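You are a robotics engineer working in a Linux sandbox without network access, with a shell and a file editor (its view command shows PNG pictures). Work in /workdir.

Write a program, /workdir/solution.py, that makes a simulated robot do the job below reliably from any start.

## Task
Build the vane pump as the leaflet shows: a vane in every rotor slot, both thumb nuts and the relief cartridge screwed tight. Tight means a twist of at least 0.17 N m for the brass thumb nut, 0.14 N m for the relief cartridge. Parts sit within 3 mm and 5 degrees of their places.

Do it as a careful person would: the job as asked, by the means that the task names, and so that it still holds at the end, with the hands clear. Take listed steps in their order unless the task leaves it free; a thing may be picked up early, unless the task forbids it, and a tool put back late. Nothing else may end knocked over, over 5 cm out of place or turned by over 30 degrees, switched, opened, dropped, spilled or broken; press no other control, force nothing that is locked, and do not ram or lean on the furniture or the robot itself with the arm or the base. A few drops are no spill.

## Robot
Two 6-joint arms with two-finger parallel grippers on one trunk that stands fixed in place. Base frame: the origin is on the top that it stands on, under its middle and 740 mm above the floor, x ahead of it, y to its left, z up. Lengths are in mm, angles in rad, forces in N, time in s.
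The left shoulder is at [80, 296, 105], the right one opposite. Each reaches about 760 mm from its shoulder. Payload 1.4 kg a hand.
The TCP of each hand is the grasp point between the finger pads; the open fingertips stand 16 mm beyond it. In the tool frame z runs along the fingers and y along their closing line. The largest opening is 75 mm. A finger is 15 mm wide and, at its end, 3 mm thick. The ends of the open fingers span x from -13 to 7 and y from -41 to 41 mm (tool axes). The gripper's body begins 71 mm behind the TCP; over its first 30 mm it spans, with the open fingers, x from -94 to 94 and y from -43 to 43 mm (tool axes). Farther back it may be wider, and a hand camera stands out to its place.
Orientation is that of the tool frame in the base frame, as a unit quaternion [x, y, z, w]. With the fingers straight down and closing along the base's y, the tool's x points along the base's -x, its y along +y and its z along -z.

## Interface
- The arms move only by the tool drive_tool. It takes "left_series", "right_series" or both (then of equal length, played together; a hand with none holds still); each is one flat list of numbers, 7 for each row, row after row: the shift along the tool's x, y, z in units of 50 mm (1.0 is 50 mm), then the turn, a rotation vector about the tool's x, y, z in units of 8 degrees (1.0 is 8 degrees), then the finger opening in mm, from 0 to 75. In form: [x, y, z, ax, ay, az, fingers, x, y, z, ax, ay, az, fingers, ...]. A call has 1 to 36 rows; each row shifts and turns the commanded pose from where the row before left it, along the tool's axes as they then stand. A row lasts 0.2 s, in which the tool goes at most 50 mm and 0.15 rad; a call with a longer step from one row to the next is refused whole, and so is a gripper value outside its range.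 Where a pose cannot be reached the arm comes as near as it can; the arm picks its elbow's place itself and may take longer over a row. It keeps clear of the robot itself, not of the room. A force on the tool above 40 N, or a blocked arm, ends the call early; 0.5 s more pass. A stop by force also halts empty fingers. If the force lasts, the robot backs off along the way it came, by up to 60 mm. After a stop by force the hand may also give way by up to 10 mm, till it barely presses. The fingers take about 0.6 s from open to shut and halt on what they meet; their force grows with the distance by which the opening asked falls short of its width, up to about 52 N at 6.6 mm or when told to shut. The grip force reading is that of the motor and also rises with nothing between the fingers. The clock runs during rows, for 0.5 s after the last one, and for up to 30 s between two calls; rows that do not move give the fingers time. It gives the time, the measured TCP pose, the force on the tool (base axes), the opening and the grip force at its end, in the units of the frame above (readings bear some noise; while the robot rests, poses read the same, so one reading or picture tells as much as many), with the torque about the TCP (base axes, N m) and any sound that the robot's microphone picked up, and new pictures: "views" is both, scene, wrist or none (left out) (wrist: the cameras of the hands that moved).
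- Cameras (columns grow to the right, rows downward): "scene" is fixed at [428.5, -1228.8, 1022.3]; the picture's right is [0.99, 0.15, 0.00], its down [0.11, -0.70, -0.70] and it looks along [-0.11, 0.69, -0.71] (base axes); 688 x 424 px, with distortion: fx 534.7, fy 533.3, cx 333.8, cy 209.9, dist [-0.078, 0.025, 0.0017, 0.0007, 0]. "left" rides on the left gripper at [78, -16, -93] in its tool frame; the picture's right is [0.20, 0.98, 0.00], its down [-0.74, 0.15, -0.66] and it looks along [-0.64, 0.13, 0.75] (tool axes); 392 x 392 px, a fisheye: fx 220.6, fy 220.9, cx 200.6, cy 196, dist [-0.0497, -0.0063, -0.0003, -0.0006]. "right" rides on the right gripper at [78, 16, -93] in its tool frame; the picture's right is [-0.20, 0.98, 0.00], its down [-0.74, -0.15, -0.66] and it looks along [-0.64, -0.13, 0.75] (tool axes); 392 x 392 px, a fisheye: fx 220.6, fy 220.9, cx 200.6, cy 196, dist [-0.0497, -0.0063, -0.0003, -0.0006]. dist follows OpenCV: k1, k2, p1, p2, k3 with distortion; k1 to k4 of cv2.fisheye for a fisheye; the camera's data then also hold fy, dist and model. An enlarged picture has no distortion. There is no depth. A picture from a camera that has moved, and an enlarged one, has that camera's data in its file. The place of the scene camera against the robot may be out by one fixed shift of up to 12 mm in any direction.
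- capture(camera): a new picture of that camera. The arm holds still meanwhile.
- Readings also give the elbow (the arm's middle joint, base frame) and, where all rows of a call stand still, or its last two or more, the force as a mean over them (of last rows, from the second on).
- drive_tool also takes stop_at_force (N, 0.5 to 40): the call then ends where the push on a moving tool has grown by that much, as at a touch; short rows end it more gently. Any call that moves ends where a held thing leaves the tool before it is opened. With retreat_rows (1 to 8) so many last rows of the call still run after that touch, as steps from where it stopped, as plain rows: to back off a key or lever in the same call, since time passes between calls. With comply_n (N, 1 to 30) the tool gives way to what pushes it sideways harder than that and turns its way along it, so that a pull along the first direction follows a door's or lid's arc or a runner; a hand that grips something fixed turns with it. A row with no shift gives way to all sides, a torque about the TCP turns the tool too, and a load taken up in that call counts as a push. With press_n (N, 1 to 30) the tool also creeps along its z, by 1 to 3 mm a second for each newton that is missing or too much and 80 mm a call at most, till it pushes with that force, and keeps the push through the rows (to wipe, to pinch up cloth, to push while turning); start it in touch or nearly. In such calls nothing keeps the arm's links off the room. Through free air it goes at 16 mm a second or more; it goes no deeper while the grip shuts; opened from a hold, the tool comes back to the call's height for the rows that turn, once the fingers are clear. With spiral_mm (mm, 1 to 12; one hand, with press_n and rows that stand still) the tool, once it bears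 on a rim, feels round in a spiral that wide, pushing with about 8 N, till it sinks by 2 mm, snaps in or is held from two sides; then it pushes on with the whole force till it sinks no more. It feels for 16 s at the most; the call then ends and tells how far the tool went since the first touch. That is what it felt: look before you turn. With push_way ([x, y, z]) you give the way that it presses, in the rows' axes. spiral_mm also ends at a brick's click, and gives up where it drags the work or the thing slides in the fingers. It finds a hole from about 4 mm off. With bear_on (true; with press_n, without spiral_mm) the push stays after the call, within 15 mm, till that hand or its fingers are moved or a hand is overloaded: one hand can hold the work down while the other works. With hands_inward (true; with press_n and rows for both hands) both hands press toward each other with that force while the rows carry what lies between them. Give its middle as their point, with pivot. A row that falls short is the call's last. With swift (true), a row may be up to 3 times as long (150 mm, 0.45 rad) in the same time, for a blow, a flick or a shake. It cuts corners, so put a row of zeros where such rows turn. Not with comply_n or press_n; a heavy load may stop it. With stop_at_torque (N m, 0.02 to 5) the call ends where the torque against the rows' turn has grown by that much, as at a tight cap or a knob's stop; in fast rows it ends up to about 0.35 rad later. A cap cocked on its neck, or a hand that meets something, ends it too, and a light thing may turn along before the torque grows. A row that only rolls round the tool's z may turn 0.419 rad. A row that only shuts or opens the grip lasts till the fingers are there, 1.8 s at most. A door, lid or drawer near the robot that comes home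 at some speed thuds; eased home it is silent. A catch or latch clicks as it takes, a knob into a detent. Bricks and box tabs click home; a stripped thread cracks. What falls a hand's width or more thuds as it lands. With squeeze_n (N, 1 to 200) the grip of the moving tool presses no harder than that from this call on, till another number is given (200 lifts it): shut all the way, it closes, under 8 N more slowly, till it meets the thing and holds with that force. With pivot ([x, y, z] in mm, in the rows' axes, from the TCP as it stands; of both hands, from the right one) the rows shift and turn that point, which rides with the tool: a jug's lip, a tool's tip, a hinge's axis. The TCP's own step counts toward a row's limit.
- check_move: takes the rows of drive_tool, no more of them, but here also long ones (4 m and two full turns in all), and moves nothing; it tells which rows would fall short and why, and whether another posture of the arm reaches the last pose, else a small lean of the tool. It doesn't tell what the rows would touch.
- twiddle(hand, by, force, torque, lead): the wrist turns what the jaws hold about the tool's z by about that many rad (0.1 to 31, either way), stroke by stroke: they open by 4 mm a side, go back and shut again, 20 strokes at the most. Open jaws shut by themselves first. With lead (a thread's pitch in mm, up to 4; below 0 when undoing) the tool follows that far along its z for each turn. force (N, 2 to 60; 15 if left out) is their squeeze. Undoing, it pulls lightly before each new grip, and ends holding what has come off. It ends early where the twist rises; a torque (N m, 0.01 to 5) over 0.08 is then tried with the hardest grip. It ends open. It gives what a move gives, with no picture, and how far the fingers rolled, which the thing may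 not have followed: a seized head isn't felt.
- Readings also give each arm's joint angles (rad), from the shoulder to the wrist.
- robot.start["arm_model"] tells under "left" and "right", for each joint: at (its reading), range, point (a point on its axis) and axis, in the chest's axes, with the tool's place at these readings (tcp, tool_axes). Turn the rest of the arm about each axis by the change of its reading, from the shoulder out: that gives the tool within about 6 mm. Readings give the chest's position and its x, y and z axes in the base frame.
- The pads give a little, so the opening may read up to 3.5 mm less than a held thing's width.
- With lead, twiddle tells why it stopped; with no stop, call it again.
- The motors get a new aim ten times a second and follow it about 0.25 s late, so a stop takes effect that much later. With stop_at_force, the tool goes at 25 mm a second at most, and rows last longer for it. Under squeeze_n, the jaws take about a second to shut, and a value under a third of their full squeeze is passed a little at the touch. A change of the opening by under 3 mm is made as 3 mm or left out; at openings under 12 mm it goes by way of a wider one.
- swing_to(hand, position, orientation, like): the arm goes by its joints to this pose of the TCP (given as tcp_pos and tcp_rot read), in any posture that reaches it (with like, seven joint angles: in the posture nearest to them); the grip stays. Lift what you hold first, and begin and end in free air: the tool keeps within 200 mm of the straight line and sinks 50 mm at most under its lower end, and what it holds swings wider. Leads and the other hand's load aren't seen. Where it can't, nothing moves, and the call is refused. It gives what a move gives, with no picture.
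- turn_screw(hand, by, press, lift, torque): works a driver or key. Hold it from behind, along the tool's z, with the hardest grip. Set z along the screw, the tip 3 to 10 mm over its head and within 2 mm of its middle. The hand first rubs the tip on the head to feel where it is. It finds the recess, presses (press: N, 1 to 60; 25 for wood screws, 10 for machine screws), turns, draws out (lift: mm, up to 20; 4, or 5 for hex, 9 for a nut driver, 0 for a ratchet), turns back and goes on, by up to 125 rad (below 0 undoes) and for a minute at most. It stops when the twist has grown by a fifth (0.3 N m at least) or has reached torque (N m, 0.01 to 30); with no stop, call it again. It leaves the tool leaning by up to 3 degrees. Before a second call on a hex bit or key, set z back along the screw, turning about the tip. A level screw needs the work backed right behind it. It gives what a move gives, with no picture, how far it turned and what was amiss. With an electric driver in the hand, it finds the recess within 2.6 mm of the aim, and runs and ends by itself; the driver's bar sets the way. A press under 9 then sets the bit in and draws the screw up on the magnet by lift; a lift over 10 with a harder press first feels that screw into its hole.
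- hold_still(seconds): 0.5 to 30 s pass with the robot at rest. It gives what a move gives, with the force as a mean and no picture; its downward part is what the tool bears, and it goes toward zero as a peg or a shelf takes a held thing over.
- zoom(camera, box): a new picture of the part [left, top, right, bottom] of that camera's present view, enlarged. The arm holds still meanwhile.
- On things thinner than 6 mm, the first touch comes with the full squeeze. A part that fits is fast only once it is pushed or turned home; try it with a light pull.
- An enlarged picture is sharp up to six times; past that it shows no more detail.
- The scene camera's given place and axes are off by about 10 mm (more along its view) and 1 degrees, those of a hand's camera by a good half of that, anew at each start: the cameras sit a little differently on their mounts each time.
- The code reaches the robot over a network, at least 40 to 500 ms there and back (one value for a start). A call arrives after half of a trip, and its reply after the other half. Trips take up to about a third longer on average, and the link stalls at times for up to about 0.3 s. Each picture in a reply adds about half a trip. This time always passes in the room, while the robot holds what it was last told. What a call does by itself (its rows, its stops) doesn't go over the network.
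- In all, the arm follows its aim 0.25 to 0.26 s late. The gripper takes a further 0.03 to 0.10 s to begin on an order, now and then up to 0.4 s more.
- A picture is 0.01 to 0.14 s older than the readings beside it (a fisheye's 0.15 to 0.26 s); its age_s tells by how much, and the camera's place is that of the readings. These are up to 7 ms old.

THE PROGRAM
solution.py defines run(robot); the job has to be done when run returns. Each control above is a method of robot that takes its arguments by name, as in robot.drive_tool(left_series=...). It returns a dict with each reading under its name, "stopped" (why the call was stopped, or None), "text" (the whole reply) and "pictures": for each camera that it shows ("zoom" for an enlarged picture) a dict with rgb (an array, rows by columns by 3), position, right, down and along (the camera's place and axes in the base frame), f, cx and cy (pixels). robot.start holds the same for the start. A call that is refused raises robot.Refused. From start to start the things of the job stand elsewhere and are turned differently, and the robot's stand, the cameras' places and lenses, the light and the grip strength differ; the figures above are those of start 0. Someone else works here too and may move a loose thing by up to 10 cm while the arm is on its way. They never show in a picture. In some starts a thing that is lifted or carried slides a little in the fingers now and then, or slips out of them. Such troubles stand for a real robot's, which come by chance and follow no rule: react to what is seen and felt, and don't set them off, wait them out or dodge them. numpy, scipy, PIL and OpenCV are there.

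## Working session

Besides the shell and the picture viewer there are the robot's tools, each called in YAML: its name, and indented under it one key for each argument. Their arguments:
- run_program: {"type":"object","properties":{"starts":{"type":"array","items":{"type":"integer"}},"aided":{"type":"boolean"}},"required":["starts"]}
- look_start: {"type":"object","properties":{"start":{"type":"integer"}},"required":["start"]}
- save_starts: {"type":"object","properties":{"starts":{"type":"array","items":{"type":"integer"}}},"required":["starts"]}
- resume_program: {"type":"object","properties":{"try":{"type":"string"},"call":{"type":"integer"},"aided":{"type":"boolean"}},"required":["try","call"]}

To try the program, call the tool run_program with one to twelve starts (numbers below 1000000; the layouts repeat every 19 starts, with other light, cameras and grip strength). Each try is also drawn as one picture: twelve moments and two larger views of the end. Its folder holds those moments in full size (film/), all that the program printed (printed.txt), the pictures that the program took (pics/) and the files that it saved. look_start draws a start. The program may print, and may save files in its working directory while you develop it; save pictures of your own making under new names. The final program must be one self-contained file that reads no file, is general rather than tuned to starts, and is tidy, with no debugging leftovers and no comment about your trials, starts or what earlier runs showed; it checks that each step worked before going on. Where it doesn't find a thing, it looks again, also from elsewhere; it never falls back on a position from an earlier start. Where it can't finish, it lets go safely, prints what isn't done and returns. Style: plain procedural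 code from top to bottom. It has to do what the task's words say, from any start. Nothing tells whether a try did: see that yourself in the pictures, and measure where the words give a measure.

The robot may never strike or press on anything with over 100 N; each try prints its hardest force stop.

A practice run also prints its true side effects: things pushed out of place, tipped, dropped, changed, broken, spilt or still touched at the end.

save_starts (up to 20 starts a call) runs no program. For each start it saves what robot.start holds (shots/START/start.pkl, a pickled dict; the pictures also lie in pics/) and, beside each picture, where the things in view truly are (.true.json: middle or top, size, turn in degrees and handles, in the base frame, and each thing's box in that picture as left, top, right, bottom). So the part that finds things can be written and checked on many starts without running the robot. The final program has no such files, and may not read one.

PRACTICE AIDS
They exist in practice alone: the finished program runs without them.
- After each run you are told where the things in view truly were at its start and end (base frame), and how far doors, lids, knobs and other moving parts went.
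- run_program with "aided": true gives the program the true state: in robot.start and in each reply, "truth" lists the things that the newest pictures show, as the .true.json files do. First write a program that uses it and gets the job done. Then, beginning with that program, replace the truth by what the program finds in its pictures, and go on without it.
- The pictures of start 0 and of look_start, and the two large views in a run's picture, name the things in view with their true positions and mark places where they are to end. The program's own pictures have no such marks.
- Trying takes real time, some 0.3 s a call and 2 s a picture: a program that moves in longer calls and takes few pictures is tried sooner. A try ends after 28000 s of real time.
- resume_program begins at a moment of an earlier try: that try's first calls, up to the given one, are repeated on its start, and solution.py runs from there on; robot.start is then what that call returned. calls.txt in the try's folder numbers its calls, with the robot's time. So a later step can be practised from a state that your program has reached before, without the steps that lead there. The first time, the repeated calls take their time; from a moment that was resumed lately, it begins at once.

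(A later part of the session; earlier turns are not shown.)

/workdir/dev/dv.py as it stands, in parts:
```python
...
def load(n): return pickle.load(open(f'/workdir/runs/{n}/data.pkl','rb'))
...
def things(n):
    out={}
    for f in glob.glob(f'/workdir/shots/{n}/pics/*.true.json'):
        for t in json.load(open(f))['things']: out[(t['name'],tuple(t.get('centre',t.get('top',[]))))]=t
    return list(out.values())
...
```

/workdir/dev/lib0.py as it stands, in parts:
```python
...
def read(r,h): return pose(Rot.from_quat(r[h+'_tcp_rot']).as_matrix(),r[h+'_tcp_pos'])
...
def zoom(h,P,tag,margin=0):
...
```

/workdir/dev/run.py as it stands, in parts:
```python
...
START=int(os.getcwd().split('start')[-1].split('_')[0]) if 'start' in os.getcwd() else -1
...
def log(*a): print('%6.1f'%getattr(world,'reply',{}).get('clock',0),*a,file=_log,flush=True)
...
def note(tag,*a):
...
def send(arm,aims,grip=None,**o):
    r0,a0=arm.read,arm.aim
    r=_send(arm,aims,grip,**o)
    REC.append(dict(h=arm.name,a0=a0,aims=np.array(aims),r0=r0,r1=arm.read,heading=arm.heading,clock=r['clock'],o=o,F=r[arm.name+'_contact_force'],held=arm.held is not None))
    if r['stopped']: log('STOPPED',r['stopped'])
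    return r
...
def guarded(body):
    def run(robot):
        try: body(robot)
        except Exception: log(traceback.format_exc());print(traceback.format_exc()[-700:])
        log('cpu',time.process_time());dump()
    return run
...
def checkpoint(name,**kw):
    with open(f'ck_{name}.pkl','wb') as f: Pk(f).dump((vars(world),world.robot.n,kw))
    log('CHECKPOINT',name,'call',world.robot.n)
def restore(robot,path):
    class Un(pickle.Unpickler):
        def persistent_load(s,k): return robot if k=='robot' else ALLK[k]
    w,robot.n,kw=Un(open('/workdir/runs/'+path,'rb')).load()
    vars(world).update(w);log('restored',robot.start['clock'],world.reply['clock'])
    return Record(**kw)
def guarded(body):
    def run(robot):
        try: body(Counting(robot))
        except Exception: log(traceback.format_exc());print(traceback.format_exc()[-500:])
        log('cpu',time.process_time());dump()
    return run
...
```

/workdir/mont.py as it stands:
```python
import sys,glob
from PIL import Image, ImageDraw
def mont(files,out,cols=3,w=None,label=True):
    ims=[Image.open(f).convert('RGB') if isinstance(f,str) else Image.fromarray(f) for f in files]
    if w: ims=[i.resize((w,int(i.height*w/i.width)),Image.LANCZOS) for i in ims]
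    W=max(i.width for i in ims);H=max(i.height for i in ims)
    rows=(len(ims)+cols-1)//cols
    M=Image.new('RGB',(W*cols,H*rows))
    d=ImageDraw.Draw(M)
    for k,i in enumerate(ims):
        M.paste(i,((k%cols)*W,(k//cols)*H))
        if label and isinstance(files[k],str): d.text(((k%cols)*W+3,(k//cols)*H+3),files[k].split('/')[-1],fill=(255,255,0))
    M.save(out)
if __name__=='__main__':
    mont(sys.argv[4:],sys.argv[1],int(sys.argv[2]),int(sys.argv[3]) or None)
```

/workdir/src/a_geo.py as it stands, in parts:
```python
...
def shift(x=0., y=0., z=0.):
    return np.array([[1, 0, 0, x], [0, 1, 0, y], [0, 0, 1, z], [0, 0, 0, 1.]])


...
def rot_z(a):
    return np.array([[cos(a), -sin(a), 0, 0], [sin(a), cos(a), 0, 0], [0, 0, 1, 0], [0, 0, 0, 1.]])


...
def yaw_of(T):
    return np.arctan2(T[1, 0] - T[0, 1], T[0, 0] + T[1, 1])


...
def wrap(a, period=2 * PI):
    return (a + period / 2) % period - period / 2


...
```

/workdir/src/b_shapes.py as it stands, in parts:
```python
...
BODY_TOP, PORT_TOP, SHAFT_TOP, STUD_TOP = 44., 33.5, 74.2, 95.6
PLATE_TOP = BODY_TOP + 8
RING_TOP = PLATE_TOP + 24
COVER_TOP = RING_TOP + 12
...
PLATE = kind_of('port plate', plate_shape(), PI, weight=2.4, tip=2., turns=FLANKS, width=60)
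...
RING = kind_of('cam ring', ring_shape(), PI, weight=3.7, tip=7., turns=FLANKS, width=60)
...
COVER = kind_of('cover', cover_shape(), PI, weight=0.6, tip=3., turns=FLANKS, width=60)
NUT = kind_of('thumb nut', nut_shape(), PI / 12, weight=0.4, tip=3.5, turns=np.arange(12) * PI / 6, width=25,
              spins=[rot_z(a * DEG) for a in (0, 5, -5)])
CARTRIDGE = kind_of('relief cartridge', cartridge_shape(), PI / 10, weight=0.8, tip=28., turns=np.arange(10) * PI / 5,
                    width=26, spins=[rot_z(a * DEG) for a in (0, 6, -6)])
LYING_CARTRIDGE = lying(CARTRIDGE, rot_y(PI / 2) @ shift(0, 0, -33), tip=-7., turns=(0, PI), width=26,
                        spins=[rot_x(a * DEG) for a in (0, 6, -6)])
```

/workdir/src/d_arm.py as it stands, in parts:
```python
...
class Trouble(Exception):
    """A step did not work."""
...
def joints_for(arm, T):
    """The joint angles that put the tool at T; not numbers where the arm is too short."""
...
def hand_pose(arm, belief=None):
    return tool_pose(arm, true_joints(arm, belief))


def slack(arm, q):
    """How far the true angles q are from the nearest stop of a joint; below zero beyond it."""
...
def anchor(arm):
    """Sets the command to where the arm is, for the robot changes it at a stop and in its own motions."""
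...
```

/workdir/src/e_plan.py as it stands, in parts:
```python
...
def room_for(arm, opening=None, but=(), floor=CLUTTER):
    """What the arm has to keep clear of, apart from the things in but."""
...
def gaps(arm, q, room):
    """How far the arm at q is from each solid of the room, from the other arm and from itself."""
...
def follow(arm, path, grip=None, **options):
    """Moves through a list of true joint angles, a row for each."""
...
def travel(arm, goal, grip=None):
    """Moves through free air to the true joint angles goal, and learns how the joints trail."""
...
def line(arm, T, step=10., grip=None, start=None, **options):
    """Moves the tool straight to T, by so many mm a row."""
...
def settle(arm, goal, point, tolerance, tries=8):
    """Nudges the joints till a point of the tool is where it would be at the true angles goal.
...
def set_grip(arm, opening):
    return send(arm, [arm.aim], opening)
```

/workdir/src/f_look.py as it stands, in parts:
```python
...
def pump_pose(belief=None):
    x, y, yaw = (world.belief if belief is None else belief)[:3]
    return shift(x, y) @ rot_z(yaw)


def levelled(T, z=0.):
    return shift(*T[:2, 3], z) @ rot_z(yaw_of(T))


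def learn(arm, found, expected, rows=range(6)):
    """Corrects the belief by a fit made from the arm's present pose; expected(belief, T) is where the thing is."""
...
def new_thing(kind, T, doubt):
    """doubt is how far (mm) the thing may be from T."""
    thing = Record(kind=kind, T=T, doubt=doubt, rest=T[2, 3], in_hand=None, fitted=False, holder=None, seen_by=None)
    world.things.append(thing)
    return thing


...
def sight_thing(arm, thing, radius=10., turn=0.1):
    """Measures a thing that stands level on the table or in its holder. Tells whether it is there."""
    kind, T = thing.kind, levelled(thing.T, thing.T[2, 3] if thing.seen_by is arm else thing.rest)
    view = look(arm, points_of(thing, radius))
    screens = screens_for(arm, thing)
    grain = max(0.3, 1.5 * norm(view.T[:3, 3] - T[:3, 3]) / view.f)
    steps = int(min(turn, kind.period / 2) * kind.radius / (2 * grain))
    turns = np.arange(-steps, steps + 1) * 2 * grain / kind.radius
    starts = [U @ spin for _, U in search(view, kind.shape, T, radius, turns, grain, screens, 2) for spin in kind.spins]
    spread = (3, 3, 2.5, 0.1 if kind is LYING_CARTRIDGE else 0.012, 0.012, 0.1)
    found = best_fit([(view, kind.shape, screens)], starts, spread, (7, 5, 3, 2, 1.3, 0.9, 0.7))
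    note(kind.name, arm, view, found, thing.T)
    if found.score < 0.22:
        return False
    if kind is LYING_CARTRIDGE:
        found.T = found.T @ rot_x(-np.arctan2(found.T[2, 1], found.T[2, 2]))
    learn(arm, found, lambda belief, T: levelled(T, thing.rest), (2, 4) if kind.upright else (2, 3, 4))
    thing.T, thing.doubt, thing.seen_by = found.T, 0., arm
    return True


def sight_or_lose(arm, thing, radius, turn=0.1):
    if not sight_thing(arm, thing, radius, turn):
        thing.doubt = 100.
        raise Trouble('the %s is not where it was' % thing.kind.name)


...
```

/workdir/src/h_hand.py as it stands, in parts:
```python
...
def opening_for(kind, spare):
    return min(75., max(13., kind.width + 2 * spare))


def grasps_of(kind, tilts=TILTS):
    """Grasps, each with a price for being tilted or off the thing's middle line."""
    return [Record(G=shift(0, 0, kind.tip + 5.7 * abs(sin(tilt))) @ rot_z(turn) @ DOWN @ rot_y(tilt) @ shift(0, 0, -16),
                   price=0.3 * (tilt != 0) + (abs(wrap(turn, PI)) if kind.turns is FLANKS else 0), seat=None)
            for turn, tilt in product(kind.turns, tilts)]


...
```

```bash
cd /workdir; cat dev/dv.py; cat dev/t20.py; python3 - <<'E'
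import pickle,numpy as np
np.set_printoptions(precision=1,suppress=True,linewidth=200)
R=pickle.load(open('runs/016_start12/data.pkl','rb'))['rec']
for r in R[28:62]:
    a=r['aims'][-1]
    print('%6.1f'%r['clock'],len(r['aims']),r['o'],'dread',(r['r1']-r['r0'])*1000,'lag',(a-r['r1'])*1000,r['heading'])
E
sed -n 100,125p runs/016_start12/calls.txt | cut -c1-200
```

```text
# development helpers: loads the source modules into one namespace
import sys,glob,pickle,time
sys.path.insert(0,'/workdir')
for _f in sorted(glob.glob('/workdir/src/*.py')): exec(compile(open(_f).read(),_f,'exec'),globals())
from mont import mont
from scipy.spatial.transform import Rotation as Rot
np.set_printoptions(precision=2,suppress=True,linewidth=200)
def cam0(c):
    T=np.eye(4);T[:3,:3]=Rot.from_matrix(np.c_[c['right'],c['down'],c['along']]).as_matrix();T[:3,3]=c['position'];return T
def rd(r,h):
    T=np.eye(4);T[:3,:3]=Rot.from_quat(r[h+'_tcp_rot']).as_matrix();T[:3,3]=r[h+'_tcp_pos'];return T
def V(s): return make_view(s['pic'],cam0(s['pic']))
def draw(view,items,screens=(),up=2,crop=None):
    im=cv2.resize(view.rgb,None,fx=up,fy=up,interpolation=cv2.INTER_CUBIC)
    for k,(shape,T) in enumerate(items):
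        rows=seen_edges(view.T[:3,3],shape,T,screens)
        for u in project(view,moved(T,rows[:,:3])):
            u=(u+0.5)*up-0.5
            if 0<=u[0]<im.shape[1]-1 and 0<=u[1]<im.shape[0]-1:
                im[int(u[1]):int(u[1])+2,int(u[0]):int(u[0])+2]=[(255,0,255),(255,255,0),(0,255,255)][k%3]
    return im
def rect(view,T,half,z,grain):
    v=Record(rgb=view.rgb,T=inv(T)@view.T,f=view.f,centre=view.centre)
    return top_view(v,np.zeros(2),half,z,grain)[0]
def load(n): return pickle.load(open(f'/workdir/runs/{n}/data.pkl','rb'))
def truthT(t):
    return pose([t['centre'][0],t['centre'][1],t['foot_top_z'][0]],(0,0,t['yaw']*DEG))

def fitdims(build,P,free,obs,spread=(5,5,8,.1,.1,.1),widths=(3,2,1.5,1.2,1,.8,.7,.7,.6,.6),sig=1.0,verbose=True):
    """obs: list of Record(views,T,screens,[arg],[spread],[anchor]); build(P,arg)->shape"""
    P=dict(P);P0=dict(P);n=len(free)
    for w in widths:
        cache={}
        def shapes(arg):
            if arg not in cache:
                s=build(P,arg);ds=[]
                for k in free:
                    Q=dict(P);Q[k]+=1e-3;e=build(Q,arg).edges
                    ds.append((cKDTree(np.c_[e[:,:3],abs(unit(e[:,3:6]))]),e))
                cache[arg]=(s,ds)
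            return cache[arg]
        data=[]
        for o in obs:
            terms=[]
            for v in o.views:
                s,ds=shapes(getattr(v,'arg',getattr(o,'arg',None)))
                rows=seen_edges(v.T[:3,3],s,o.T,o.screens)
                rows=rows[in_picture(v,project(v,moved(o.T,rows[:,:3])))]
                if not len(rows): continue
                p=pair_edges(v,rows,o.T,3*w+1)
                K=[]
                for tree,e in ds:
                    dist,j=tree.query(np.c_[rows[:,:3],abs(unit(rows[:,3:6]))])
                    K.append(((e[j,:3]-rows[:,:3])*p.J[:,:3]).sum(1)/1e-3*(dist<0.05))
                p.K=np.array(K).reshape(n,len(rows)).T;terms.append(p)
            data.append(terms)
        dP=np.zeros(n);steps=[np.zeros(6) for o in obs]
        for _ in range(8):
            A=np.eye(n)/sig**2;b=-np.array([P[k]-P0[k] for k in free])/sig**2;keep=[]
            for o,terms,x in zip(obs,data,steps):
                pr=np.diag(1/np.array(getattr(o,'spread',spread),float)**2)
                H=pr.copy();B=np.zeros((6,n));g=np.zeros(6);fo=0;L=1e-6
                if hasattr(o,'anchor'): g=g-pr@twist(inv(o.anchor)@o.T)
                for p in terms:
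                    J,K=p.J,p.K;mv=J@x+K@dP;wt=pair_weights(p,mv,w)/w**2/5
                    fo+=pair_weights(p,mv,.6).sum();L+=p.length.sum()
                    W=np.bincount(p.row,wt,len(J));y=np.bincount(p.row,wt*p.offset,len(J))
                    H+=(J.T*W)@J;B+=(J.T*W)@K;g+=J.T@y;A+=(K.T*W)@K;b+=K.T@y
                o.score=fo/L;Hi=inv(H)
                A-=B.T@Hi@B;b-=B.T@Hi@g;keep.append((Hi,B,g))
            dP=np.linalg.solve(A,b);steps=[Hi@(g-B@dP) for Hi,B,g in keep]
        for k,x in zip(free,dP): P[k]+=x
        for o,x in zip(obs,steps): o.T=o.T@pose(x[:3],x[3:])
    if verbose: print('score %.3f'%np.mean([o.score for o in obs]),' '.join('%s=%.2f(%.2f)'%(k,P[k],s) for k,s in zip(free,np.sqrt(np.diag(inv(A))))))
    return P
def cloud(obs,z,box,grain,fold=False):
    """edge points of all views, back-projected on the level z of the shape; box=(x0,x1,y0,y1)"""
    W=int((box[1]-box[0])/grain);H=int((box[3]-box[2])/grain);acc=np.zeros((H,W),np.float32)
    for o in obs:
        for v in o.views:
            e=picture_edges(v);C=inv(o.T)@v.T
            d=np.c_[(e.uv-v.centre)/v.f,np.ones(len(e.uv))]@C[:3,:3].T
            p=C[:2,3]+d[:,:2]*(z-C[2,3])/d[:,2:]
            if fold: p=abs(p)
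            i=((p[:,0]-box[0])/grain).astype(int);j=((box[3]-p[:,1])/grain).astype(int)
            k=(i>=0)&(i<W)&(j>=0)&(j<H);np.add.at(acc,(j[k],i[k]),e.clear[k])
    acc=cv2.GaussianBlur(acc,(0,0),1.0);g=255-(np.clip(acc/np.percentile(acc,99.7),0,1)**.7*255).astype(np.uint8)
    im=np.dstack([g]*3).copy()
    for x in range(int(np.ceil(box[0])),int(box[1])+1):
        i=min(int((x-box[0])/grain),W-1)
        if x%5==0: im[::3,i]=(255,0,0);cv2.putText(im,str(x),(i+2,12),0,.4,(0,0,255))
        else: im[::12,i]=(0,160,255)
    for y in range(int(np.ceil(box[2])),int(box[3])+1):
        j=min(int((box[3]-y)/grain),H-1)
        if y%5==0: im[j,::3]=(255,0,0);cv2.putText(im,str(y),(2,j-2),0,.4,(0,0,255))
        else: im[j,::12]=(0,160,255)
    return im
import json
def startview(n,cam='scene',scale=1.0):
    st=pickle.load(open(f'/workdir/shots/{n}/start.pkl','rb'));c=st['pictures'][cam]
    K=np.array([[c['f'],0,c['cx']],[0,c['fy'],c['cy']],[0,0,1]]);H,W=c['rgb'].shape[:2]
    f=c['f']*scale*(1 if cam=='scene' else .7);N=np.array([[f,0,W*scale/2],[0,f,H*scale/2],[0,0,1]]);sz=(int(W*scale),int(H*scale))
    m=(cv2.initUndistortRectifyMap if cam=='scene' else cv2.fisheye.initUndistortRectifyMap)(K,np.array(c['dist'],float),np.eye(3),N,sz,cv2.CV_32FC1)
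    return make_view(dict(rgb=cv2.remap(c['rgb'],*m,cv2.INTER_CUBIC),f=f,cx=N[0,2],cy=N[1,2]),cam0(c))
def things(n):
    out={}
    for f in glob.glob(f'/workdir/shots/{n}/pics/*.true.json'):
        for t in json.load(open(f))['things']: out[(t['name'],tuple(t.get('centre',t.get('top',[]))))]=t
    return list(out.values())
def kept(run):
    out=[]
    with open(glob.glob(f'/workdir/runs/{run}/keep.pkl')[0] if '/' not in run else run+'/keep.pkl','rb') as f:
        while True:
            try: d=pickle.load(f)
            except EOFError: break
            v=d['view'];d['view']=Record(rgb=cv2.imdecode(v['rgb'],1),T=v['T'],f=v['f'],centre=v['centre'],edges=None);out.append(Record(**d))
    return out
KINDS={k.name:k for k in (PUMP,LEAFLET,HOLDER,PLATE,ROTOR,RING,VANE,COVER,NUT,CARTRIDGE)}
def dt(A,B): return twist(inv(A)@B)*[1,1,1,57.3,57.3,57.3]
# offline feasibility of all carries
exec(open('/workdir/dev/dv.py').read())
def setup(n):
    st=pickle.load(open(f'/workdir/shots/{n}/start.pkl','rb'))
    world.things=[];world.belief=np.zeros(21);world.arms=[new_arm('left',1,st),new_arm('right',-1,st)];take_reading(st)
    for a in world.arms: a.read=a.aim=tucked(a.side*.5);a.play*=0
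    names={'plate':PLATE,'rotor':ROTOR,'cam ring':RING,'pump vane':VANE,'vane holder':HOLDER,'cover':COVER,'nut':NUT}
    for t in things(n):
        for key,kind in names.items():
            if key in t['name']: new_thing(kind,truthT(t),2)
        if t['name']=='relief cartridge': new_thing(LYING_CARTRIDGE,pose(t['centre'],(0,0,t['yaw']*DEG+PI))@shift(12),2)
    for t in world.things:
        if t.kind is VANE: t.holder=([h for h in world.things if h.kind is HOLDER]+[None])[0]
if __name__=='__main__':
    print(set(t['name'] for n in range(19) for t in things(n)))
    print([t for t in things(7) if 'cartridge' in t['name'] or 'body' in t['name'] or 'leaf' in t['name']])
 231.9 2 {} dread [  0.1   2.4  -1.4   8.1   1.  -11.1] lag [ -2.2  -0.6   0.4   5.3   0.6 -10.2] [ 1. -1.  1.  1. -1. -1.]
 233.9 1 {'squeeze_n': 15} dread [-1.1  0.8 -1.1  3.3  0.  -1.9] lag [-1.  -1.4  1.5  2.   0.6 -8.3] [ 1. -1.  1.  1. -1. -1.]
 237.6 14 {} dread [ -139.9    44.3   -64.6     8.4    -1.  -1205.1] lag [ -5.  -24.3  25.9 -28.  -12.9 -24.6] [-1. -1.  1. -1. -1. -1.]
 241.6 16 {} dread [  -69.1  -212.2   295.1   -79.9    -6.  -1508.9] lag [  6.3 -28.9  30.5 -31.2  -6.8 -41.6] [ 1. -1.  1. -1. -1. -1.]
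 243.0 1 {} dread [ -4.9   2.9  -2.    5.1   2.  -10.1] lag [ 2.9 -1.2  0.9 -6.9 -0.4 12.7] [ 1. -1.  1. -1. -1. -1.]
 244.6 1 {} dread [ 1.5 -0.1  0.1 -0.  -0.   2.5] lag [ 1.4 -1.1  0.8 -6.9 -0.4 10.2] [ 1. -1.  1. -1. -1. -1.]
 251.6 31 {} dread [ 219.9  164.4 -216.1   45.7   12.  2745.1] lag [  7.4 -36.6  26.9 -19.7   4.   30.7] [ 1. -1.  1. -1.  1.  1.]
 253.8 2 {} dread [-3.7 -1.   0.  -0.  -3.  14.7] lag [  1.7 -29.5  19.1  -1.8 -13.1 -12.1] [ 1. -1.  1. -1. -1.  1.]
 255.0 2 {} dread [-1.8  0.4 -0.6  2.2  2.  10.8] lag [ -0.3 -35.   24.3  -4.   -0.4   8. ] [ 1. -1.  1. -1. -1.  1.]
 256.2 2 {} dread [-0.6  0.6 -1.4  3.8  0.  -8.4] lag [ -1.4 -37.   25.5  -5.5   1.6 -11.7] [ 1. -1.  1. -1. -1. -1.]
 257.4 2 {} dread [-0.  -0.7  0.1  0.6 -0.  -2. ] lag [ -2.  -35.9  22.7  -2.3   1.6 -16.7] [ 1. -1.  1. -1. -1. -1.]
 258.6 2 {} dread [ -0.1  -1.9   2.3  -0.4  -0.  -11.9] lag [ -1.9 -36.5  21.9  -1.4   1.6  -7.5] [ 1. -1.  1. -1. -1. -1.]
 259.8 2 {} dread [-0.6 -1.4 -0.7  0.1 -0.   0.6] lag [ -1.4 -37.8  13.8  -1.9   1.6   2. ] [ 1. -1.  1. -1. -1. -1.]
 260.9 2 {} dread [ -0.4   0.2 -15.9  17.7  -0.   -1.6] lag [ -1.6 -37.9  14.9  -7.    1.6 -14.7] [ 1. -1.  1.  1. -1. -1.]
 262.1 2 {} dread [  0.5   1.7  -0.1  -3.6   0.  -10.5] lag [ -2.5  -0.   17.8 -17.1   1.6 -12.2] [ 1. -1.  1. -1. -1. -1.]
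 264.1 1 {'squeeze_n': 15} dread [-0.9  0.   0.3 -0.4  3.  -5.1] lag [ -1.6  -0.   17.5 -16.8  -1.5  -7. ] [ 1. -1.  1. -1. -1. -1.]
 267.8 14 {} dread [ -141.7    48.7   -70.     13.3    -9.  -1207.3] lag [ -3.2 -27.2  37.5 -33.7 -13.9 -32.4] [-1. -1.  1. -1. -1. -1.]
 271.9 16 {} dread [  -71.2  -216.8   303.    -78.2    -5.  -1520.8] lag [ 10.2 -27.   33.7 -38.2  -8.9 -37.5] [ 1. -1.  1. -1. -1. -1.]
 273.3 1 {} dread [ -2.3   3.2  -3.6   6.4  -0.  -10.7] lag [ 0.3 -1.5  2.5 -8.2  1.6 13.3] [ 1. -1.  1. -1. -1. -1.]
 274.9 1 {} dread [ 1.  -0.6  0.2  0.4 -2.  -1. ] lag [-0.7 -0.9  2.3 -8.5  3.6 14.3] [ 1. -1.  1. -1. -1. -1.]
 281.9 31 {} dread [ 218.8  174.8 -226.2   48.4   14.  2755.2] lag [ 10.5 -45.1  42.1 -31.4   4.   28.6] [ 1. -1.  1. -1.  1.  1.]
 284.1 2 {} dread [ 0.1 -0.4 -0.   1.5 -8.  15.9] lag [  9.2 -26.2  21.3  -3.3 -11.5 -13.3] [ 1. -1.  1. -1. -1.  1.]
 285.3 2 {} dread [ 0.7 -0.6  1.5  1.   1.  -0.7] lag [  9.4 -29.3  22.5  -2.8   0.6   3.3] [ 1. -1.  1. -1. -1.  1.]
 286.5 2 {} dread [ 0.3  0.9 -1.6  2.8  0.  -0.3] lag [ 10.2 -32.4  25.2  -4.5   1.6   2.9] [ 1. -1.  1. -1. -1.  1.]
 287.7 2 {} dread [ 0.1 -0.2  0.4 -0.1  0.  -0.1] lag [ 11.2 -33.2  24.2  -1.7   1.6   2.7] [ 1. -1.  1. -1. -1.  1.]
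 288.9 2 {} dread [ 0.2 -0.2 -0.   0.2  0.  -0.2] lag [ 12.1 -36.   26.3  -2.    1.6   2.9] [ 1. -1.  1. -1. -1.  1.]
 290.1 2 {} dread [ 0.3 -1.9  0.5  1.4 -0.   0.7] lag [ 12.9 -37.1  27.8  -3.2   1.6   1.9] [ 1. -1.  1. -1. -1.  1.]
 291.3 2 {} dread [0.8 0.3 0.6 2.  0.  1.2] lag [ 13.2 -39.4  27.8  -3.8   1.6   1.4] [ 1. -1.  1. -1. -1.  1.]
 292.5 2 {} dread [ -3.7   0.5 -12.7   5.3   7.  -26.3] lag [  1.7 -38.8  11.7  -7.1   9.8 -15.1] [ 1. -1.  1. -1.  1. -1.]
 294.5 1 {'squeeze_n': 15} dread [-0.7  0.2 -0.2  1.   7.  -4.3] lag [  2.4 -39.   11.8  -8.    2.8 -10.8] [ 1. -1.  1. -1.  1. -1.]
 298.1 14 {} dread [ -146.4    43.3   -60.8    -0.6   -12.  -1206.6] lag [ -0.6 -29.2  39.9 -29.1 -15.9 -35. ] [-1. -1.  1. -1. -1. -1.]
 302.1 16 {} dread [  -71.1  -218.1   305.    -71.9   -12.  -1519.9] lag [ 12.7 -27.5  34.  -40.1  -3.8 -41. ] [ 1. -1.  1. -1. -1. -1.]
 303.7 1 {} dread [-4.2  0.8 -0.4  2.6 -0.  -9.8] lag [ 2.2  0.9 -0.7 -4.4  1.6 12.4] [ 1. -1.  1. -1. -1. -1.]
 305.4 1 {} dread [ 1.6  0.3 -1.   0.6 -2.   1.4] lag [ 0.5  0.6  0.3 -5.   3.6 11.1] [ 1. -1.  1. -1. -1. -1.]
100 200.2 s drive_tool
101 201.4 s drive_tool
102 202.6 s drive_tool
103 204.6 s drive_tool
104 208.2 s drive_tool
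105 212.2 s drive_tool
106 212.5 s zoom
107 213.7 s drive_tool
108 215.3 s drive_tool
109 222.6 s drive_tool
110 222.8 s zoom
111 224.7 s drive_tool
112 225.9 s drive_tool
113 227.1 s drive_tool
114 228.3 s drive_tool
115 229.5 s drive_tool
116 230.7 s drive_tool
117 231.9 s drive_tool
118 233.9 s drive_tool
119 237.6 s drive_tool
120 241.6 s drive_tool
121 241.9 s zoom
122 243.0 s drive_tool
123 244.6 s drive_tool
124 251.6 s drive_tool
125 251.9 s zoom
```

```bash
cd /workdir; ls runs/015_start12; ls runs | tail -20; cat runs/015_start12/solution.py 2>/dev/null || ls -la runs/015_start12/*.py; cut -c1-200 runs/015_start12/log.txt | tail -42
```

```text
calls.txt
ck_port.pkl
ck_stood.pkl
data.pkl
film
film.png
keep.pkl
log.txt
pics
printed.txt
solution.py
007_start4
008_start3
008_start9
009_start1
009_start10
010_start1
010_start16
010_start7
011_start1
012_start1
012_start10
013_start10
013_start17
013_start7
014_start1
015_start12
015_start2
015_start4
016_start12
017_start2
exec(open('/workdir/dev/run.py').read())
def tw(arm,**kw):
    r=take_reading(world.robot.twiddle(hand=arm.name,**kw))
    log('twiddle',kw,{k:v for k,v in r.items() if not k.startswith(('left','right','chest','text','truth','pict'))},arm.read,hand_pose(arm)[:3,3],r[arm.name+'_ft_torque'],arm.width)
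    return r
def body(robot):
    prepare(robot)
    find_pump_and_leaflet()
    arm=min(world.arms,key=lambda a:norm(a.base-world.pump.T[:3,3]))
    make_way(arm)
    world.leaflet.doubt=15
    from_truth()
    if START!=12:
        stack(arm,PLATE,BODY_TOP,STUD_TOP,(0,PI))
        rotor=stack(arm,ROTOR,PLATE_TOP,SHAFT_TOP,np.arange(4)*PI/2)
        stack(arm,RING,PLATE_TOP,STUD_TOP,(0,PI))
        checkpoint('ring',rotor=rotor)
        slots=list(range(8))
        for _ in range(2): fit_vane(arm,rotor,slots)
        stack(arm,COVER,RING_TOP,STUD_TOP,(0,PI))
        checkpoint('cover')
        nut=loose(NUT.name)[0];turns=np.arange(12)*PI/6
        seat=fetch(arm,nut,[pump_pose()@shift(-STUD_X,0,COVER_TOP)@rot_z(a) for a in turns],20,(0,))
        S=shift(-STUD_X,0,COVER_TOP)@rot_z(yaw_of(inv(pump_pose())@seat))
        carry_over(arm,pump_pose()@S,20)
        seat=offer(arm,on_pump(arm,S),7.5,(.6,1.8,.02,.1))
        checkpoint('nut',seat=seat)
        log(arm.read,hand_pose(arm)[:3,3])
        r=tw(arm,by=6.3,force=15,torque=.25,lead=1)
        log(r['text'])
        for _ in range(3): r=tw(arm,by=15,force=15,torque=.25,lead=1)
    else:
        c=loose(CARTRIDGE.name)[0];turns=np.arange(16)*PI/8
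        Ss=[shift(PORT_X,0,PORT_TOP-6)@rot_z(a)@inv(c.kind.turned) for a in turns]
        seat=fetch(arm,c,[pump_pose()@S for S in Ss],18)
        S=min(Ss,key=lambda S:norm(pump_pose()@S-seat))
        carry_over(arm,pump_pose()@S,18)
        seat=offer(arm,on_pump(arm,S),6,(.7,1.8,.02,.1))
        for _ in range(3):
            dip(arm,5);log('dip',height_over(arm,seat),world.reply[arm.name+'_contact_force'])
        checkpoint('port',seat=seat)
        let_go(arm,30)
        c.kind,c.T=CARTRIDGE,c.T@c.kind.turned;c.rest=c.T[2,3]
        sight_thing(arm,c,5)
        log(inv(pump_pose())@c.T)
        checkpoint('stood',seat=seat)
run=guarded(body)
  26.1 pumps [('0.32', 759, array([ 304., -102.,  -19.]), -46), ('0.36', 1672, array([ 318., -116.,   -3.]), -45), ('0.40', 1658, array([ 342., -116.,   19.]), -45), ('0.40', 1658, array([ 343., -116.
  26.1 leafs [('0.39', 1473, array([447.,  30., -21.]), -47), ('0.42', 739, array([458.,  19.,  -1.]), -43), ('0.33', 2345, array([491.,  21.,  17.]), -45)]
  40.2 #4 pump r f453 score 0.43 len 4902 [-16.58 -13.95  -0.8   -0.16   1.23  -0.71]
  47.4 #5 pump r f432 score 0.48 len 5162 [-1.9  -2.19 -0.53 -0.33  0.3  -0.11]
  56.9 #6 pump r f473 score 0.52 len 5278 [ 1.96 -0.81 -0.7   0.13 -0.19  0.27]
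  62.1 #7 pump r f423 score 0.46 len 5774 [-0.68 -0.35  2.    0.19  0.22 -0.01]
  68.2 #8 pump r f397 score 0.51 len 4943 [-0.89 -1.13 -0.14 -0.22  0.21 -0.02]
  80.8 #9 pump r f468 score 0.51 len 5618 [ 1.48 -1.25  0.4  -0.16 -0.12  0.21]
  80.8 relay relief cartridge right tilt 10.000000000000028 [-0.09  0.86  0.99  1.16  0.11  0.69] [ 319.81 -450.     12.09]
  88.4 #10 relief cartridge r f923 score 0.50 len 1908 [ 2.69  3.62  1.69  4.52 -0.21 -1.46]
  92.7 #11 relief cartridge r f1272 score 0.58 len 3120 [-0.38 -0.08 -0.33  4.53 -0.11  0.24]
  97.3 picked relief cartridge miss 0.6 [-0.23 -0.61  0.19  0.01  0.01 -0.  ] width 24.6 53.3
 100.5 #12 held relief cartridge r f1202 score 0.58 len 2707 [-0.2  -0.08  0.94 -2.64  0.08 -0.17]
 106.1 #13 held relief cartridge r f1198 score 0.57 len 2703 [-0.21  0.11 -0.24 -0.03 -0.02 -0.01]
 112.2 set down [ 2.39  1.13  0.98  0.   -0.03  0.  ]
 116.1 plan relief cartridge tilt 35.00000000000003 [-0.57 -0.19  2.48  0.28  0.1   0.15] [-0.18  0.46  1.95  0.96  0.94 -1.3 ]
 119.4 #14 relief cartridge r f1328 score 0.51 len 2355 [  0.59   0.23   0.45 -13.19   1.6    0.2 ]
 123.5 #15 relief cartridge r f1462 score 0.59 len 2520 [ -0.35  -0.22   0.21 -13.17   0.08   0.26]
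 128.4 picked relief cartridge miss 0.4 [-0.25 -0.04  0.11  0.   -0.    0.  ] width 24.3 53.4
 131.7 #16 held relief cartridge r f1423 score 0.58 len 2157 [-0.06 -0.02  0.48 -1.59  0.   -0.18]
 139.2 #17 held relief cartridge r f1419 score 0.63 len 2173 [-0.04  0.02 -0.06 -0.05 -0.14  0.13]
 139.2 #18 pump r f381 score 0.58 len 4176 [-3.32 -0.12 -1.04 -0.8   0.45  0.4 ]
 147.5 #19 pump r f358 score 0.57 len 4089 [-0.6   0.64  0.21 -0.2   0.3  -0.15]
 147.5 lined miss 0.8 [ 9.29 -0.43 -0.13 -0.01 -0.    0.01] moved [ 0.45 -0.66  0.55 -0.   -0.   -0.  ]
 147.5 #20 pump r f359 score 0.57 len 4096 [-0.31  0.47  0.05 -0.12  0.2  -0.16]
 147.5 lined miss 0.7 [ 9.28 -0.4  -0.14 -0.01 -0.    0.01] moved [ 0.01 -0.23  0.22 -0.    0.    0.  ]
 150.6 dipped [ 3.76 -0.4  -0.11 -0.01 -0.01 -0.  ] entry 6 [-0.8, 0.3, 2.2]
 152.2 dip 2.6291116850645437 [-1.0, -0.5, 1.6]
 153.8 dip 1.2128562916867693 [-0.9, -0.3, 2.9]
 155.4 dip -2.009478478337762 [-2.0, 1.1, 2.1]
 155.4 CHECKPOINT port call 77
 159.2 #21 relief cartridge r f1462 score 0.65 len 2071 [-0.41  0.33 -2.   -0.54  0.51  5.9 ]
 159.2 [[-0.77 -0.64 -0.   92.09]
 [ 0.64 -0.77  0.    0.2 ]
 [-0.    0.    1.   23.59]
 [ 0.    0.    0.    1.  ]]
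 159.2 CHECKPOINT stood call 81
 159.2 cpu 25.118596321
```

```bash
cd /workdir; cut -c1-200 runs/015_start2/log.txt | tail -24; cat dev/t21.py; python3 - <<'E'
exec(open('/workdir/dev/dv.py').read())
for n in range(19):
    print(n,[(t['name'].replace('brass thumb ','').replace('relief ','')[:9],[int(x) for x in t.get('centre',t.get('top'))[:2]]) for t in things(n) if 'pump vane' not in t['name']])
E
```

```text
left_contact_force: [-0.2, -0.1, -0.3]
left_mean force: [-0.13, 0.05, 0.32]
left_ft_torque: [0.01, 0.0, 0.0]
left_width: 75.1
left_gripper_force: 0.0
left_joint angles: [-0.515, -0.442, 0.0, 1.813, 1.401, 1.56, -0.019]
left_elbow: [-21.2, 254.1, 344.1]
right_tcp_pos: [297.7, -116.0, 104.7]
right_tcp_rot: [0.61, 0.792, -0.007, -0.024]
right_contact_force: [2.3, 1.3, 1.1]
right_mean force: [1.8, 1.25, 1.72]
right_ft_torque: [0.06, 0.01, 0.03]
right_width: 75.1
right_gripper_force: 0.0
right_joint angles: [0.494, 0.089, 0.0, 1.82, 1.265, 1.532, 1.805]
right_elbow: [98.1, -279.0, 368.0]
chest position: [0.1, 0.1, 105.1]
chest axes: [[1.0, 0.0, 0.0], [0.0, 1.0, 0.0], [0.0, 0.0, 1.0]]
fingers rolled: 2.618
strokes: 5
 525.4 twiddle {'by': 15, 'force': 15, 'torque': 0.25, 'lead': 1} {'stopped': None, 'clock': 525.4, 'fingers rolled': 0.052, 'strokes': 3} [ 0.51  0.09  1.84  1.26  0.05 -1.82] [ 280.69 -109.67   97.2
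 564.0 twiddle {'by': 15, 'force': 15, 'torque': 0.25, 'lead': 1} {'stopped': 'the arm has no room for the strokes', 'clock': 564.0, 'fingers rolled': 0.052, 'strokes': 3} [ 0.52  0.06  1.88  1.24  0.
 565.0 twiddle {'by': 15, 'force': 15, 'torque': 0.25, 'lead': 1} {'stopped': 'the grip shut on nothing', 'clock': 565.0, 'fingers rolled': 0.0, 'strokes': 0} [ 0.52  0.05  1.88  1.24  0.07 -2.05] [ 2
 565.0 cpu 47.861847949
exec(open('/workdir/dev/t20.py').read().split("if __name__")[0])
PL=pickle.load(open('/workdir/dev/pl.pkl','rb'))
PL[7]=(pose((322,-180,0),(0,0,-45*DEG)),pose((523,-108,0),(0,0,-36*DEG)))
PL[16]=PL[11]
def tl(G): return round(180-tilt_of(G)/DEG)
for n in ([int(a) for a in sys.argv[1:]] or sorted(PL)):
    setup(n);t0=time.time()
    P=levelled(PL[n][0]);world.pump=new_thing(PUMP,P,0);world.leaflet=new_thing(LEAFLET,levelled(PL[n][1]),12)
    arm=min(world.arms,key=lambda a:norm(a.base-P[:3,3]));out=[]
    def part(k): return [t for t in world.things if t.kind is k and not t.fitted]
    def go(thing,seats,entry,tilts=TILTS):
        seats=[P@S@inv(thing.kind.turned) for S in seats]
        onward=onward_grasps(arm,thing,seats,entry+12,tilts)
        c=next(takes(arm,thing,thing.T,onward),None)
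        if c is None:
            r=plan_relay(arm,thing,onward)
            if r is None: out.append(thing.kind.name[:4]+':NONE%s'%thing.T[:2,3]);thing.fitted=True;return
            c=next(takes(arm,thing,r[2].seat,onward))
            out.append('%s:%s%d>%d'%(thing.kind.name.split()[-1][:4],r[1].name[0].upper(),tl(r[2].G),tl(c.G)))
        else: out.append('%s:%d'%(thing.kind.name.split()[-1][:4] if thing.kind is not VANE else 'v',tl(c.G)))
        thing.T=c.seat;thing.fitted=True;thing.doubt=0
    go(part(PLATE)[0],[shift(0,0,BODY_TOP)@rot_z(a) for a in (0,PI)],STUD_TOP-BODY_TOP)
    if part(ROTOR): go(part(ROTOR)[0],[shift(0,0,PLATE_TOP)@rot_z(a*PI/2) for a in range(4)],SHAFT_TOP-PLATE_TOP)
    go(part(RING)[0],[shift(0,0,PLATE_TOP)@rot_z(a) for a in (0,PI)],STUD_TOP-PLATE_TOP)
    for k,v in enumerate(part(VANE)): go(v,[rot_z(k*PI/4)@shift(15.5,0,PLATE_TOP)@rot_z(a) for a in (0,PI)],24)
    go(part(COVER)[0],[shift(0,0,RING_TOP)@rot_z(a) for a in (0,PI)],STUD_TOP-RING_TOP)
    for x,t in zip((-40,40),part(NUT)): go(t,[shift(x,0,STUD_TOP-2)@rot_z(a*PI/6) for a in range(12)],2,(0,))
    go(part(LYING_CARTRIDGE)[0],[shift(PORT_X,0,PORT_TOP-5)@rot_z(a*PI/8) for a in range(16)],5)
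    print(n,' '.join(out),'%.0fs'%(time.time()-t0),flush=True)
0 [('bronze po', [174, -200]), ('cam ring', [303, -33]), ('slotted r', [215, 68]), ('clear pum', [147, 201]), ('nut', [519, -596]), ('nut', [356, -396]), ('cartridge', [539, -308]), ('leaflet', [694, 227])]
1 [('bronze po', [317, 173]), ('cam ring', [424, 68]), ('slotted r', [189, -61]), ('clear pum', [345, 316]), ('nut', [219, -157]), ('nut', [380, -145]), ('cartridge', [397, -297]), ('vane hold', [230, -373])]
2 [('bronze po', [125, -64]), ('cam ring', [433, -156]), ('slotted r', [369, -14]), ('clear pum', [364, 178]), ('nut', [98, -175]), ('nut', [328, -386]), ('cartridge', [223, -640]), ('vane hold', [188, -466])]
3 [('bronze po', [208, -247]), ('cam ring', [240, -3]), ('slotted r', [180, -85]), ('clear pum', [76, 95]), ('nut', [451, -310]), ('nut', [685, -285]), ('cartridge', [590, -335]), ('leaflet', [504, 4])]
4 [('bronze po', [251, 63]), ('cam ring', [473, -144]), ('slotted r', [197, -105]), ('clear pum', [162, 194]), ('nut', [317, -28]), ('nut', [504, -237]), ('cartridge', [532, -473]), ('vane hold', [394, -421])]
5 [('bronze po', [394, -28]), ('cam ring', [247, -212]), ('slotted r', [130, -12]), ('clear pum', [134, 171]), ('nut', [618, -465]), ('nut', [619, -191]), ('cartridge', [479, -420]), ('vane hold', [373, -331])]
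6 [('bronze po', [647, 73]), ('cam ring', [478, 159]), ('slotted r', [719, -241]), ('clear pum', [528, -129]), ('nut', [343, -97]), ('cartridge', [281, -113]), ('leaflet', [537, -235]), ('vane hold', [219, 94]), ('leaflet', [470, -552])]
7 [('bronze po', [172, -101]), ('cam ring', [238, 18]), ('slotted r', [471, -187]), ('clear pum', [105, 134]), ('nut', [544, -515]), ('nut', [266, -329]), ('cartridge', [669, -485]), ('vane hold', [422, -413])]
8 [('bronze po', [241, -266]), ('cam ring', [422, -19]), ('clear pum', [201, 19]), ('nut', [316, -455]), ('nut', [402, -300]), ('cartridge', [706, -328]), ('vane hold', [493, -267]), ('cartridge', [629, -325])]
9 [('bronze po', [282, 169]), ('cam ring', [432, -95]), ('slotted r', [126, -46]), ('clear pum', [237, 323]), ('nut', [451, -455]), ('nut', [123, -432]), ('cartridge', [326, -256]), ('cartridge', [365, -425])]
10 [('bronze po', [75, -147]), ('cam ring', [391, 36]), ('slotted r', [215, -37]), ('clear pum', [464, 144]), ('nut', [400, -154]), ('nut', [400, -308]), ('cartridge', [468, -449]), ('vane hold', [193, -447])]
11 [('bronze po', [534, 279]), ('cam ring', [473, 77]), ('slotted r', [331, 306]), ('clear pum', [565, 444]), ('nut', [52, 94]), ('nut', [375, -91]), ('cartridge', [30, -91]), ('cartridge', [170, -134])]
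12 [('bronze po', [473, -94]), ('cam ring', [169, -121]), ('slotted r', [376, -18]), ('clear pum', [245, 63]), ('nut', [259, -232]), ('nut', [669, -220]), ('cartridge', [540, -342]), ('vane hold', [462, -407])]
13 [('bronze po', [178, -224]), ('cam ring', [388, 17]), ('slotted r', [202, 239]), ('clear pum', [180, -39]), ('nut', [591, -229]), ('cartridge', [687, -417]), ('vane hold', [459, -338]), ('cartridge', [629, -325])]
14 []
15 [('bronze po', [444, -88]), ('cam ring', [125, -76]), ('slotted r', [331, 46]), ('clear pum', [197, 231]), ('nut', [405, -384]), ('nut', [659, -389]), ('cartridge', [441, -239]), ('vane hold', [514, -355])]
16 [('bronze po', [212, 244]), ('cam ring', [521, 364]), ('slotted r', [446, 126]), ('clear pum', [758, 373]), ('nut', [92, 155]), ('nut', [335, -151]), ('cartridge', [416, 48]), ('cartridge', [170, -134])]
17 [('bronze po', [183, -57]), ('cam ring', [72, 104]), ('slotted r', [209, 57]), ('clear pum', [381, -65]), ('nut', [498, -277]), ('nut', [589, -304]), ('cartridge', [235, -215]), ('vane hold', [318, -397])]
18 [('bronze po', [471, -158]), ('cam ring', [108, -44]), ('slotted r', [298, -45]), ('clear pum', [247, 171]), ('nut', [416, -513]), ('nut', [466, -290]), ('cartridge', [523, -327]), ('leaflet', [694, 227])]
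```

```bash
cd /workdir; cat > src/j_screw.py <<'E'


# ---------------------------------------------------------------- screwing
# The hand stands upright over the thing and turns it in strokes; its yaw falls as it tightens.

def hand_at(thing, yaw, sink=0.):
    return shift(*thing.T[:3, 3] - sink * UP) @ rot_z(yaw) @ grasps_of(thing.kind, (0,))[0].G


def stroke_yaws(arm, thing):
    """The yaws of the longest stroke for which the open hand has room."""
    room = room_for(arm, opening_for(thing.kind, 7), [thing], 0)
    best, run = [], []
    for yaw in np.arange(4 * PI, 0, -0.12):
        q = joints_for(arm, hand_at(thing, yaw))
        run = run + [yaw] if slack(arm, q) > 0.03 and gaps(arm, q, room).min() > 2 else []
        best = max(best, run, key=len)
    if len(best) < 10:
        raise Trouble('the hand has no room to turn the ' + thing.kind.name)
    return np.array(best)


def turn_through(arm, thing, yaws, sink=0., **options):
    return follow(arm, [joints_for(arm, hand_at(thing, yaw, sink)) for yaw in yaws], **options)


def yaws_passed(arm, thing, yaws):
    now = yaw_of(hand_pose(arm) @ inv(hand_at(thing, 0)))
    return int(abs(wrap(yaws - now)).argmin())


def run_down(arm, thing, yaws):
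    """Makes a stroke. Tells whether the thing came to bear."""
    try:
        turn_through(arm, thing, yaws, 1.5, stop_at_torque=0.1)
    except Trouble as trouble:
        note('stroke stopped', trouble, world.reply[arm.name + '_ft_torque'])
        return True
    note('stroke', world.reply[arm.name + '_ft_torque'], world.reply[arm.name + '_contact_force'])
    return world.reply[arm.name + '_ft_torque'][2] > 0.2


def open_round(arm, thing):
    send(arm, [arm.read + arm.bias])
    set_grip(arm, opening_for(thing.kind, 7))
    anchor(arm)


def turn_back(arm, thing, yaws, first):
    """Turns the open hand to the yaw number first, and centres it on the thing."""
    now = yaws_passed(arm, thing, yaws)
    turn_through(arm, thing, [*yaws[first:now][::-1], *yaws[now:first], yaws[first], yaws[first]])
    thing.T, thing.rest, thing.seen_by = levelled(thing.T, thing.T[2, 3]), None, arm
    sight_or_lose(arm, thing, 4)
    settle(arm, joints_for(arm, hand_at(thing, yaws[first])), (0, 0, 14), (1.3, 1.2, 0.03, 0.2), 4)


def close_on(arm, thing, squeeze):
    send(arm, [arm.aim], 0, squeeze_n=squeeze)
    if abs(arm.width - thing.kind.width + 1) > 3:
        raise Trouble('the fingers did not close on the ' + thing.kind.name)


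def twist_felt(arm, thing, yaw):
    return turn_through(arm, thing, [yaw] * 2)[arm.name + '_ft_torque'][2]


def tighten(arm, thing, yaw):
    """Turns on by small steps with the hardest grip. Returns the twist that was reached, less the joint's friction."""
    friction = np.mean([twist_felt(arm, thing, yaw - step) for step in (0.04, 0.07, 0.1)])
    close_on(arm, thing, 200)
    felt = []
    for step in np.arange(0.13, 0.9, 0.035):
        felt.append(twist_felt(arm, thing, yaw - step) - friction)
        if len(felt) > 2 and np.mean(felt[-3:]) > 1.6 * thing.kind.tight:
            break
    note('tighten', friction, np.array(felt))
    return np.mean(felt[-3:])


def screw_home(arm, thing, yaws):
    """With the open hand round the thing, runs it down and tightens it."""
    rolls = [abs(joints_for(arm, hand_at(thing, yaw))[5] - 0.4) for yaw in yaws[:-8]]
    easy, bears = int(np.argmin(rolls)), False
    for _ in range(int(60 / np.ptp(yaws)) + 4):
        turn_back(arm, thing, yaws, easy if bears else 0)
        if bears:
            tight, bears = tighten(arm, thing, yaws[easy]) > 1.3 * thing.kind.tight, False
        else:
            close_on(arm, thing, 30)
            tight, bears = False, run_down(arm, thing, yaws[1:])
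        open_round(arm, thing)
        if tight:
            return
    raise Trouble('the %s does not get tight' % thing.kind.name)
E
python3 - <<'E'
import re
p='/workdir/src/b_shapes.py';s=open(p).read()
s=s.replace("""              spins=[rot_z(a * DEG) for a in (0, 5, -5)])""","""              spins=[rot_z(a * DEG) for a in (0, 5, -5)], tight=0.17)""")
s=s.replace("""width=26, spins=[rot_z(a * DEG) for a in (0, 6, -6)])
LYING""","""width=26, spins=[rot_z(a * DEG) for a in (0, 6, -6)], tight=0.14)
LYING""")
open(p,'w').write(s)
p='/workdir/src/f_look.py';s=open(p).read()
s=s.replace("""    learn(arm, found, lambda belief, T: levelled(T, thing.rest), (2, 4) if kind.upright else (2, 3, 4))
""","""    if thing.rest is not None:
        learn(arm, found, lambda belief, T: levelled(T, thing.rest), (2, 4) if kind.upright else (2, 3, 4))
""")
open(p,'w').write(s)
E
cat > solution.py <<'E'
exec(open('/workdir/dev/run.py').read())
def tr(arm,name):
    r=world.robot.zoom(camera=arm.name,box=[100,150,300,350])
    return [(t['centre'],t['yaw'],t['tilt']) for t in r['truth'] if name in t['name'] and t['centre'][2]>20]
_open=open_round
def open_round(arm,thing):
    _open(arm,thing);log('   truth',tr(arm,thing.kind.name[-5:]),'z',thing.T[2,3])
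def body(robot):
    nutcase=START==2
    ck=restore(robot,'015_start2/ck_nut.pkl' if nutcase else '015_start12/ck_stood.pkl')
    arm=world.arms[1]
    if nutcase:
        thing=arm.held;thing.T=hand_pose(arm)@thing.in_hand;thing.T[:2,3]=ck.seat[:2,3]
        yaws=stroke_yaws(arm,thing)
        run_down(arm,thing,yaws[yaws_passed(arm,thing,yaws)+1:])
        z=hand_pose(arm)[2,3]
        for d in (-6,-3):
            dip(arm,d);log('pull',hand_pose(arm)[2,3]-z,world.reply['right_contact_force'])
        dip(arm,2);log('back',hand_pose(arm)[2,3]-z,world.reply['right_contact_force'])
        arm.held=None
        open_round(arm,thing)
    else:
        thing=[t for t in world.things if t.kind is CARTRIDGE][0]
        for k,z in ((PLATE,BODY_TOP),(RING,PLATE_TOP),(COVER,RING_TOP)): new_thing(k,pump_pose()@shift(0,0,z),0)
        new_thing(NUT,pump_pose()@shift(40,0,COVER_TOP),0)
        yaws=stroke_yaws(arm,thing)
        del world.things[-4:]
        travel(arm,joints_for(arm,hand_at(thing,yaws[0],-30)),40);line(arm,hand_at(thing,yaws[0]),6)
    log('yaws',yaws[0],yaws[-1])
    screw_home(arm,thing,yaws)
    checkpoint('tight')
    thing.kind.tight=.5
    turn_back(arm,thing,yaws,5);tighten(arm,thing,yaws[5]);log(world.reply['text'][:200]);open_round(arm,thing)
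run=guarded(body)
E
```

```text
(no output)
```

resume_program:
  try: "015_start12"
  call: 81
  aided: true

```text
start 12: the program ran to its end; ended at 413 s after 141 calls; force stops 0; side effects: none; picture: runs/018_start12/film.png
truly, at the start (base frame, mm): bronze port plate middle [473.0, -94.0, 4.0], turned 100.0 degrees; cam ring middle [169.0, -121.0, 12.0], turned 60.0 degrees; slotted rotor middle [376.0, -18.0, 12.0], turned 77.0 degrees; pump vane middle [400.0, -399.0, 16.0], turned 64.0 degrees; pump vane middle [436.0, -416.0, 16.0], turned 64.0 degrees; pump vane middle [472.0, -434.0, 16.0], turned 64.0 degrees; pump vane middle [508.0, -451.0, 16.0], turned 64.0 degrees; pump vane middle [417.0, -363.0, 16.0], turned 64.0 degrees; pump vane middle [453.0, -380.0, 16.0], turned 64.0 degrees; pump vane middle [489.0, -398.0, 16.0], turned 64.0 degrees; pump vane middle [525.0, -415.0, 16.0], turned 64.0 degrees; clear pump cover middle [245.0, 63.0, 6.0], turned 16.0 degrees; brass thumb nut middle [259.0, -232.0, 7.0], turned 67.0 degrees; brass thumb nut middle [669.0, -220.0, 7.0], turned -84.0 degrees; relief cartridge middle [540.0, -342.0, 13.0], turned 35.0 degrees; vane holder middle [462.0, -407.0, 6.0], turned -26.0 degrees
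truly, at the end (base frame, mm): bronze port plate middle [473.0, -94.0, 4.0], turned 100.0 degrees; cam ring middle [169.0, -121.0, 12.0], turned 60.0 degrees; slotted rotor middle [376.0, -18.0, 12.0], turned 77.0 degrees; pump vane middle [400.0, -399.0, 16.0], turned 64.0 degrees; pump vane middle [436.0, -416.0, 16.0], turned 64.0 degrees; pump vane middle [472.0, -434.0, 16.0], turned 64.0 degrees; pump vane middle [508.0, -451.0, 16.0], turned 64.0 degrees; pump vane middle [417.0, -363.0, 16.0], turned 64.0 degrees; pump vane middle [453.0, -380.0, 16.0], turned 64.0 degrees; pump vane middle [489.0, -398.0, 16.0], turned 64.0 degrees; pump vane middle [525.0, -415.0, 16.0], turned 64.0 degrees; clear pump cover middle [245.0, 63.0, 6.0], turned 16.0 degrees; brass thumb nut middle [259.0, -232.0, 7.0], turned 67.0 degrees; brass thumb nut middle [669.0, -220.0, 7.0], turned -84.0 degrees; relief cartridge middle [387.0, -182.0, 39.0], turned -89.0 degrees; vane holder middle [462.0, -407.0, 6.0], turned -26.0 degrees
```

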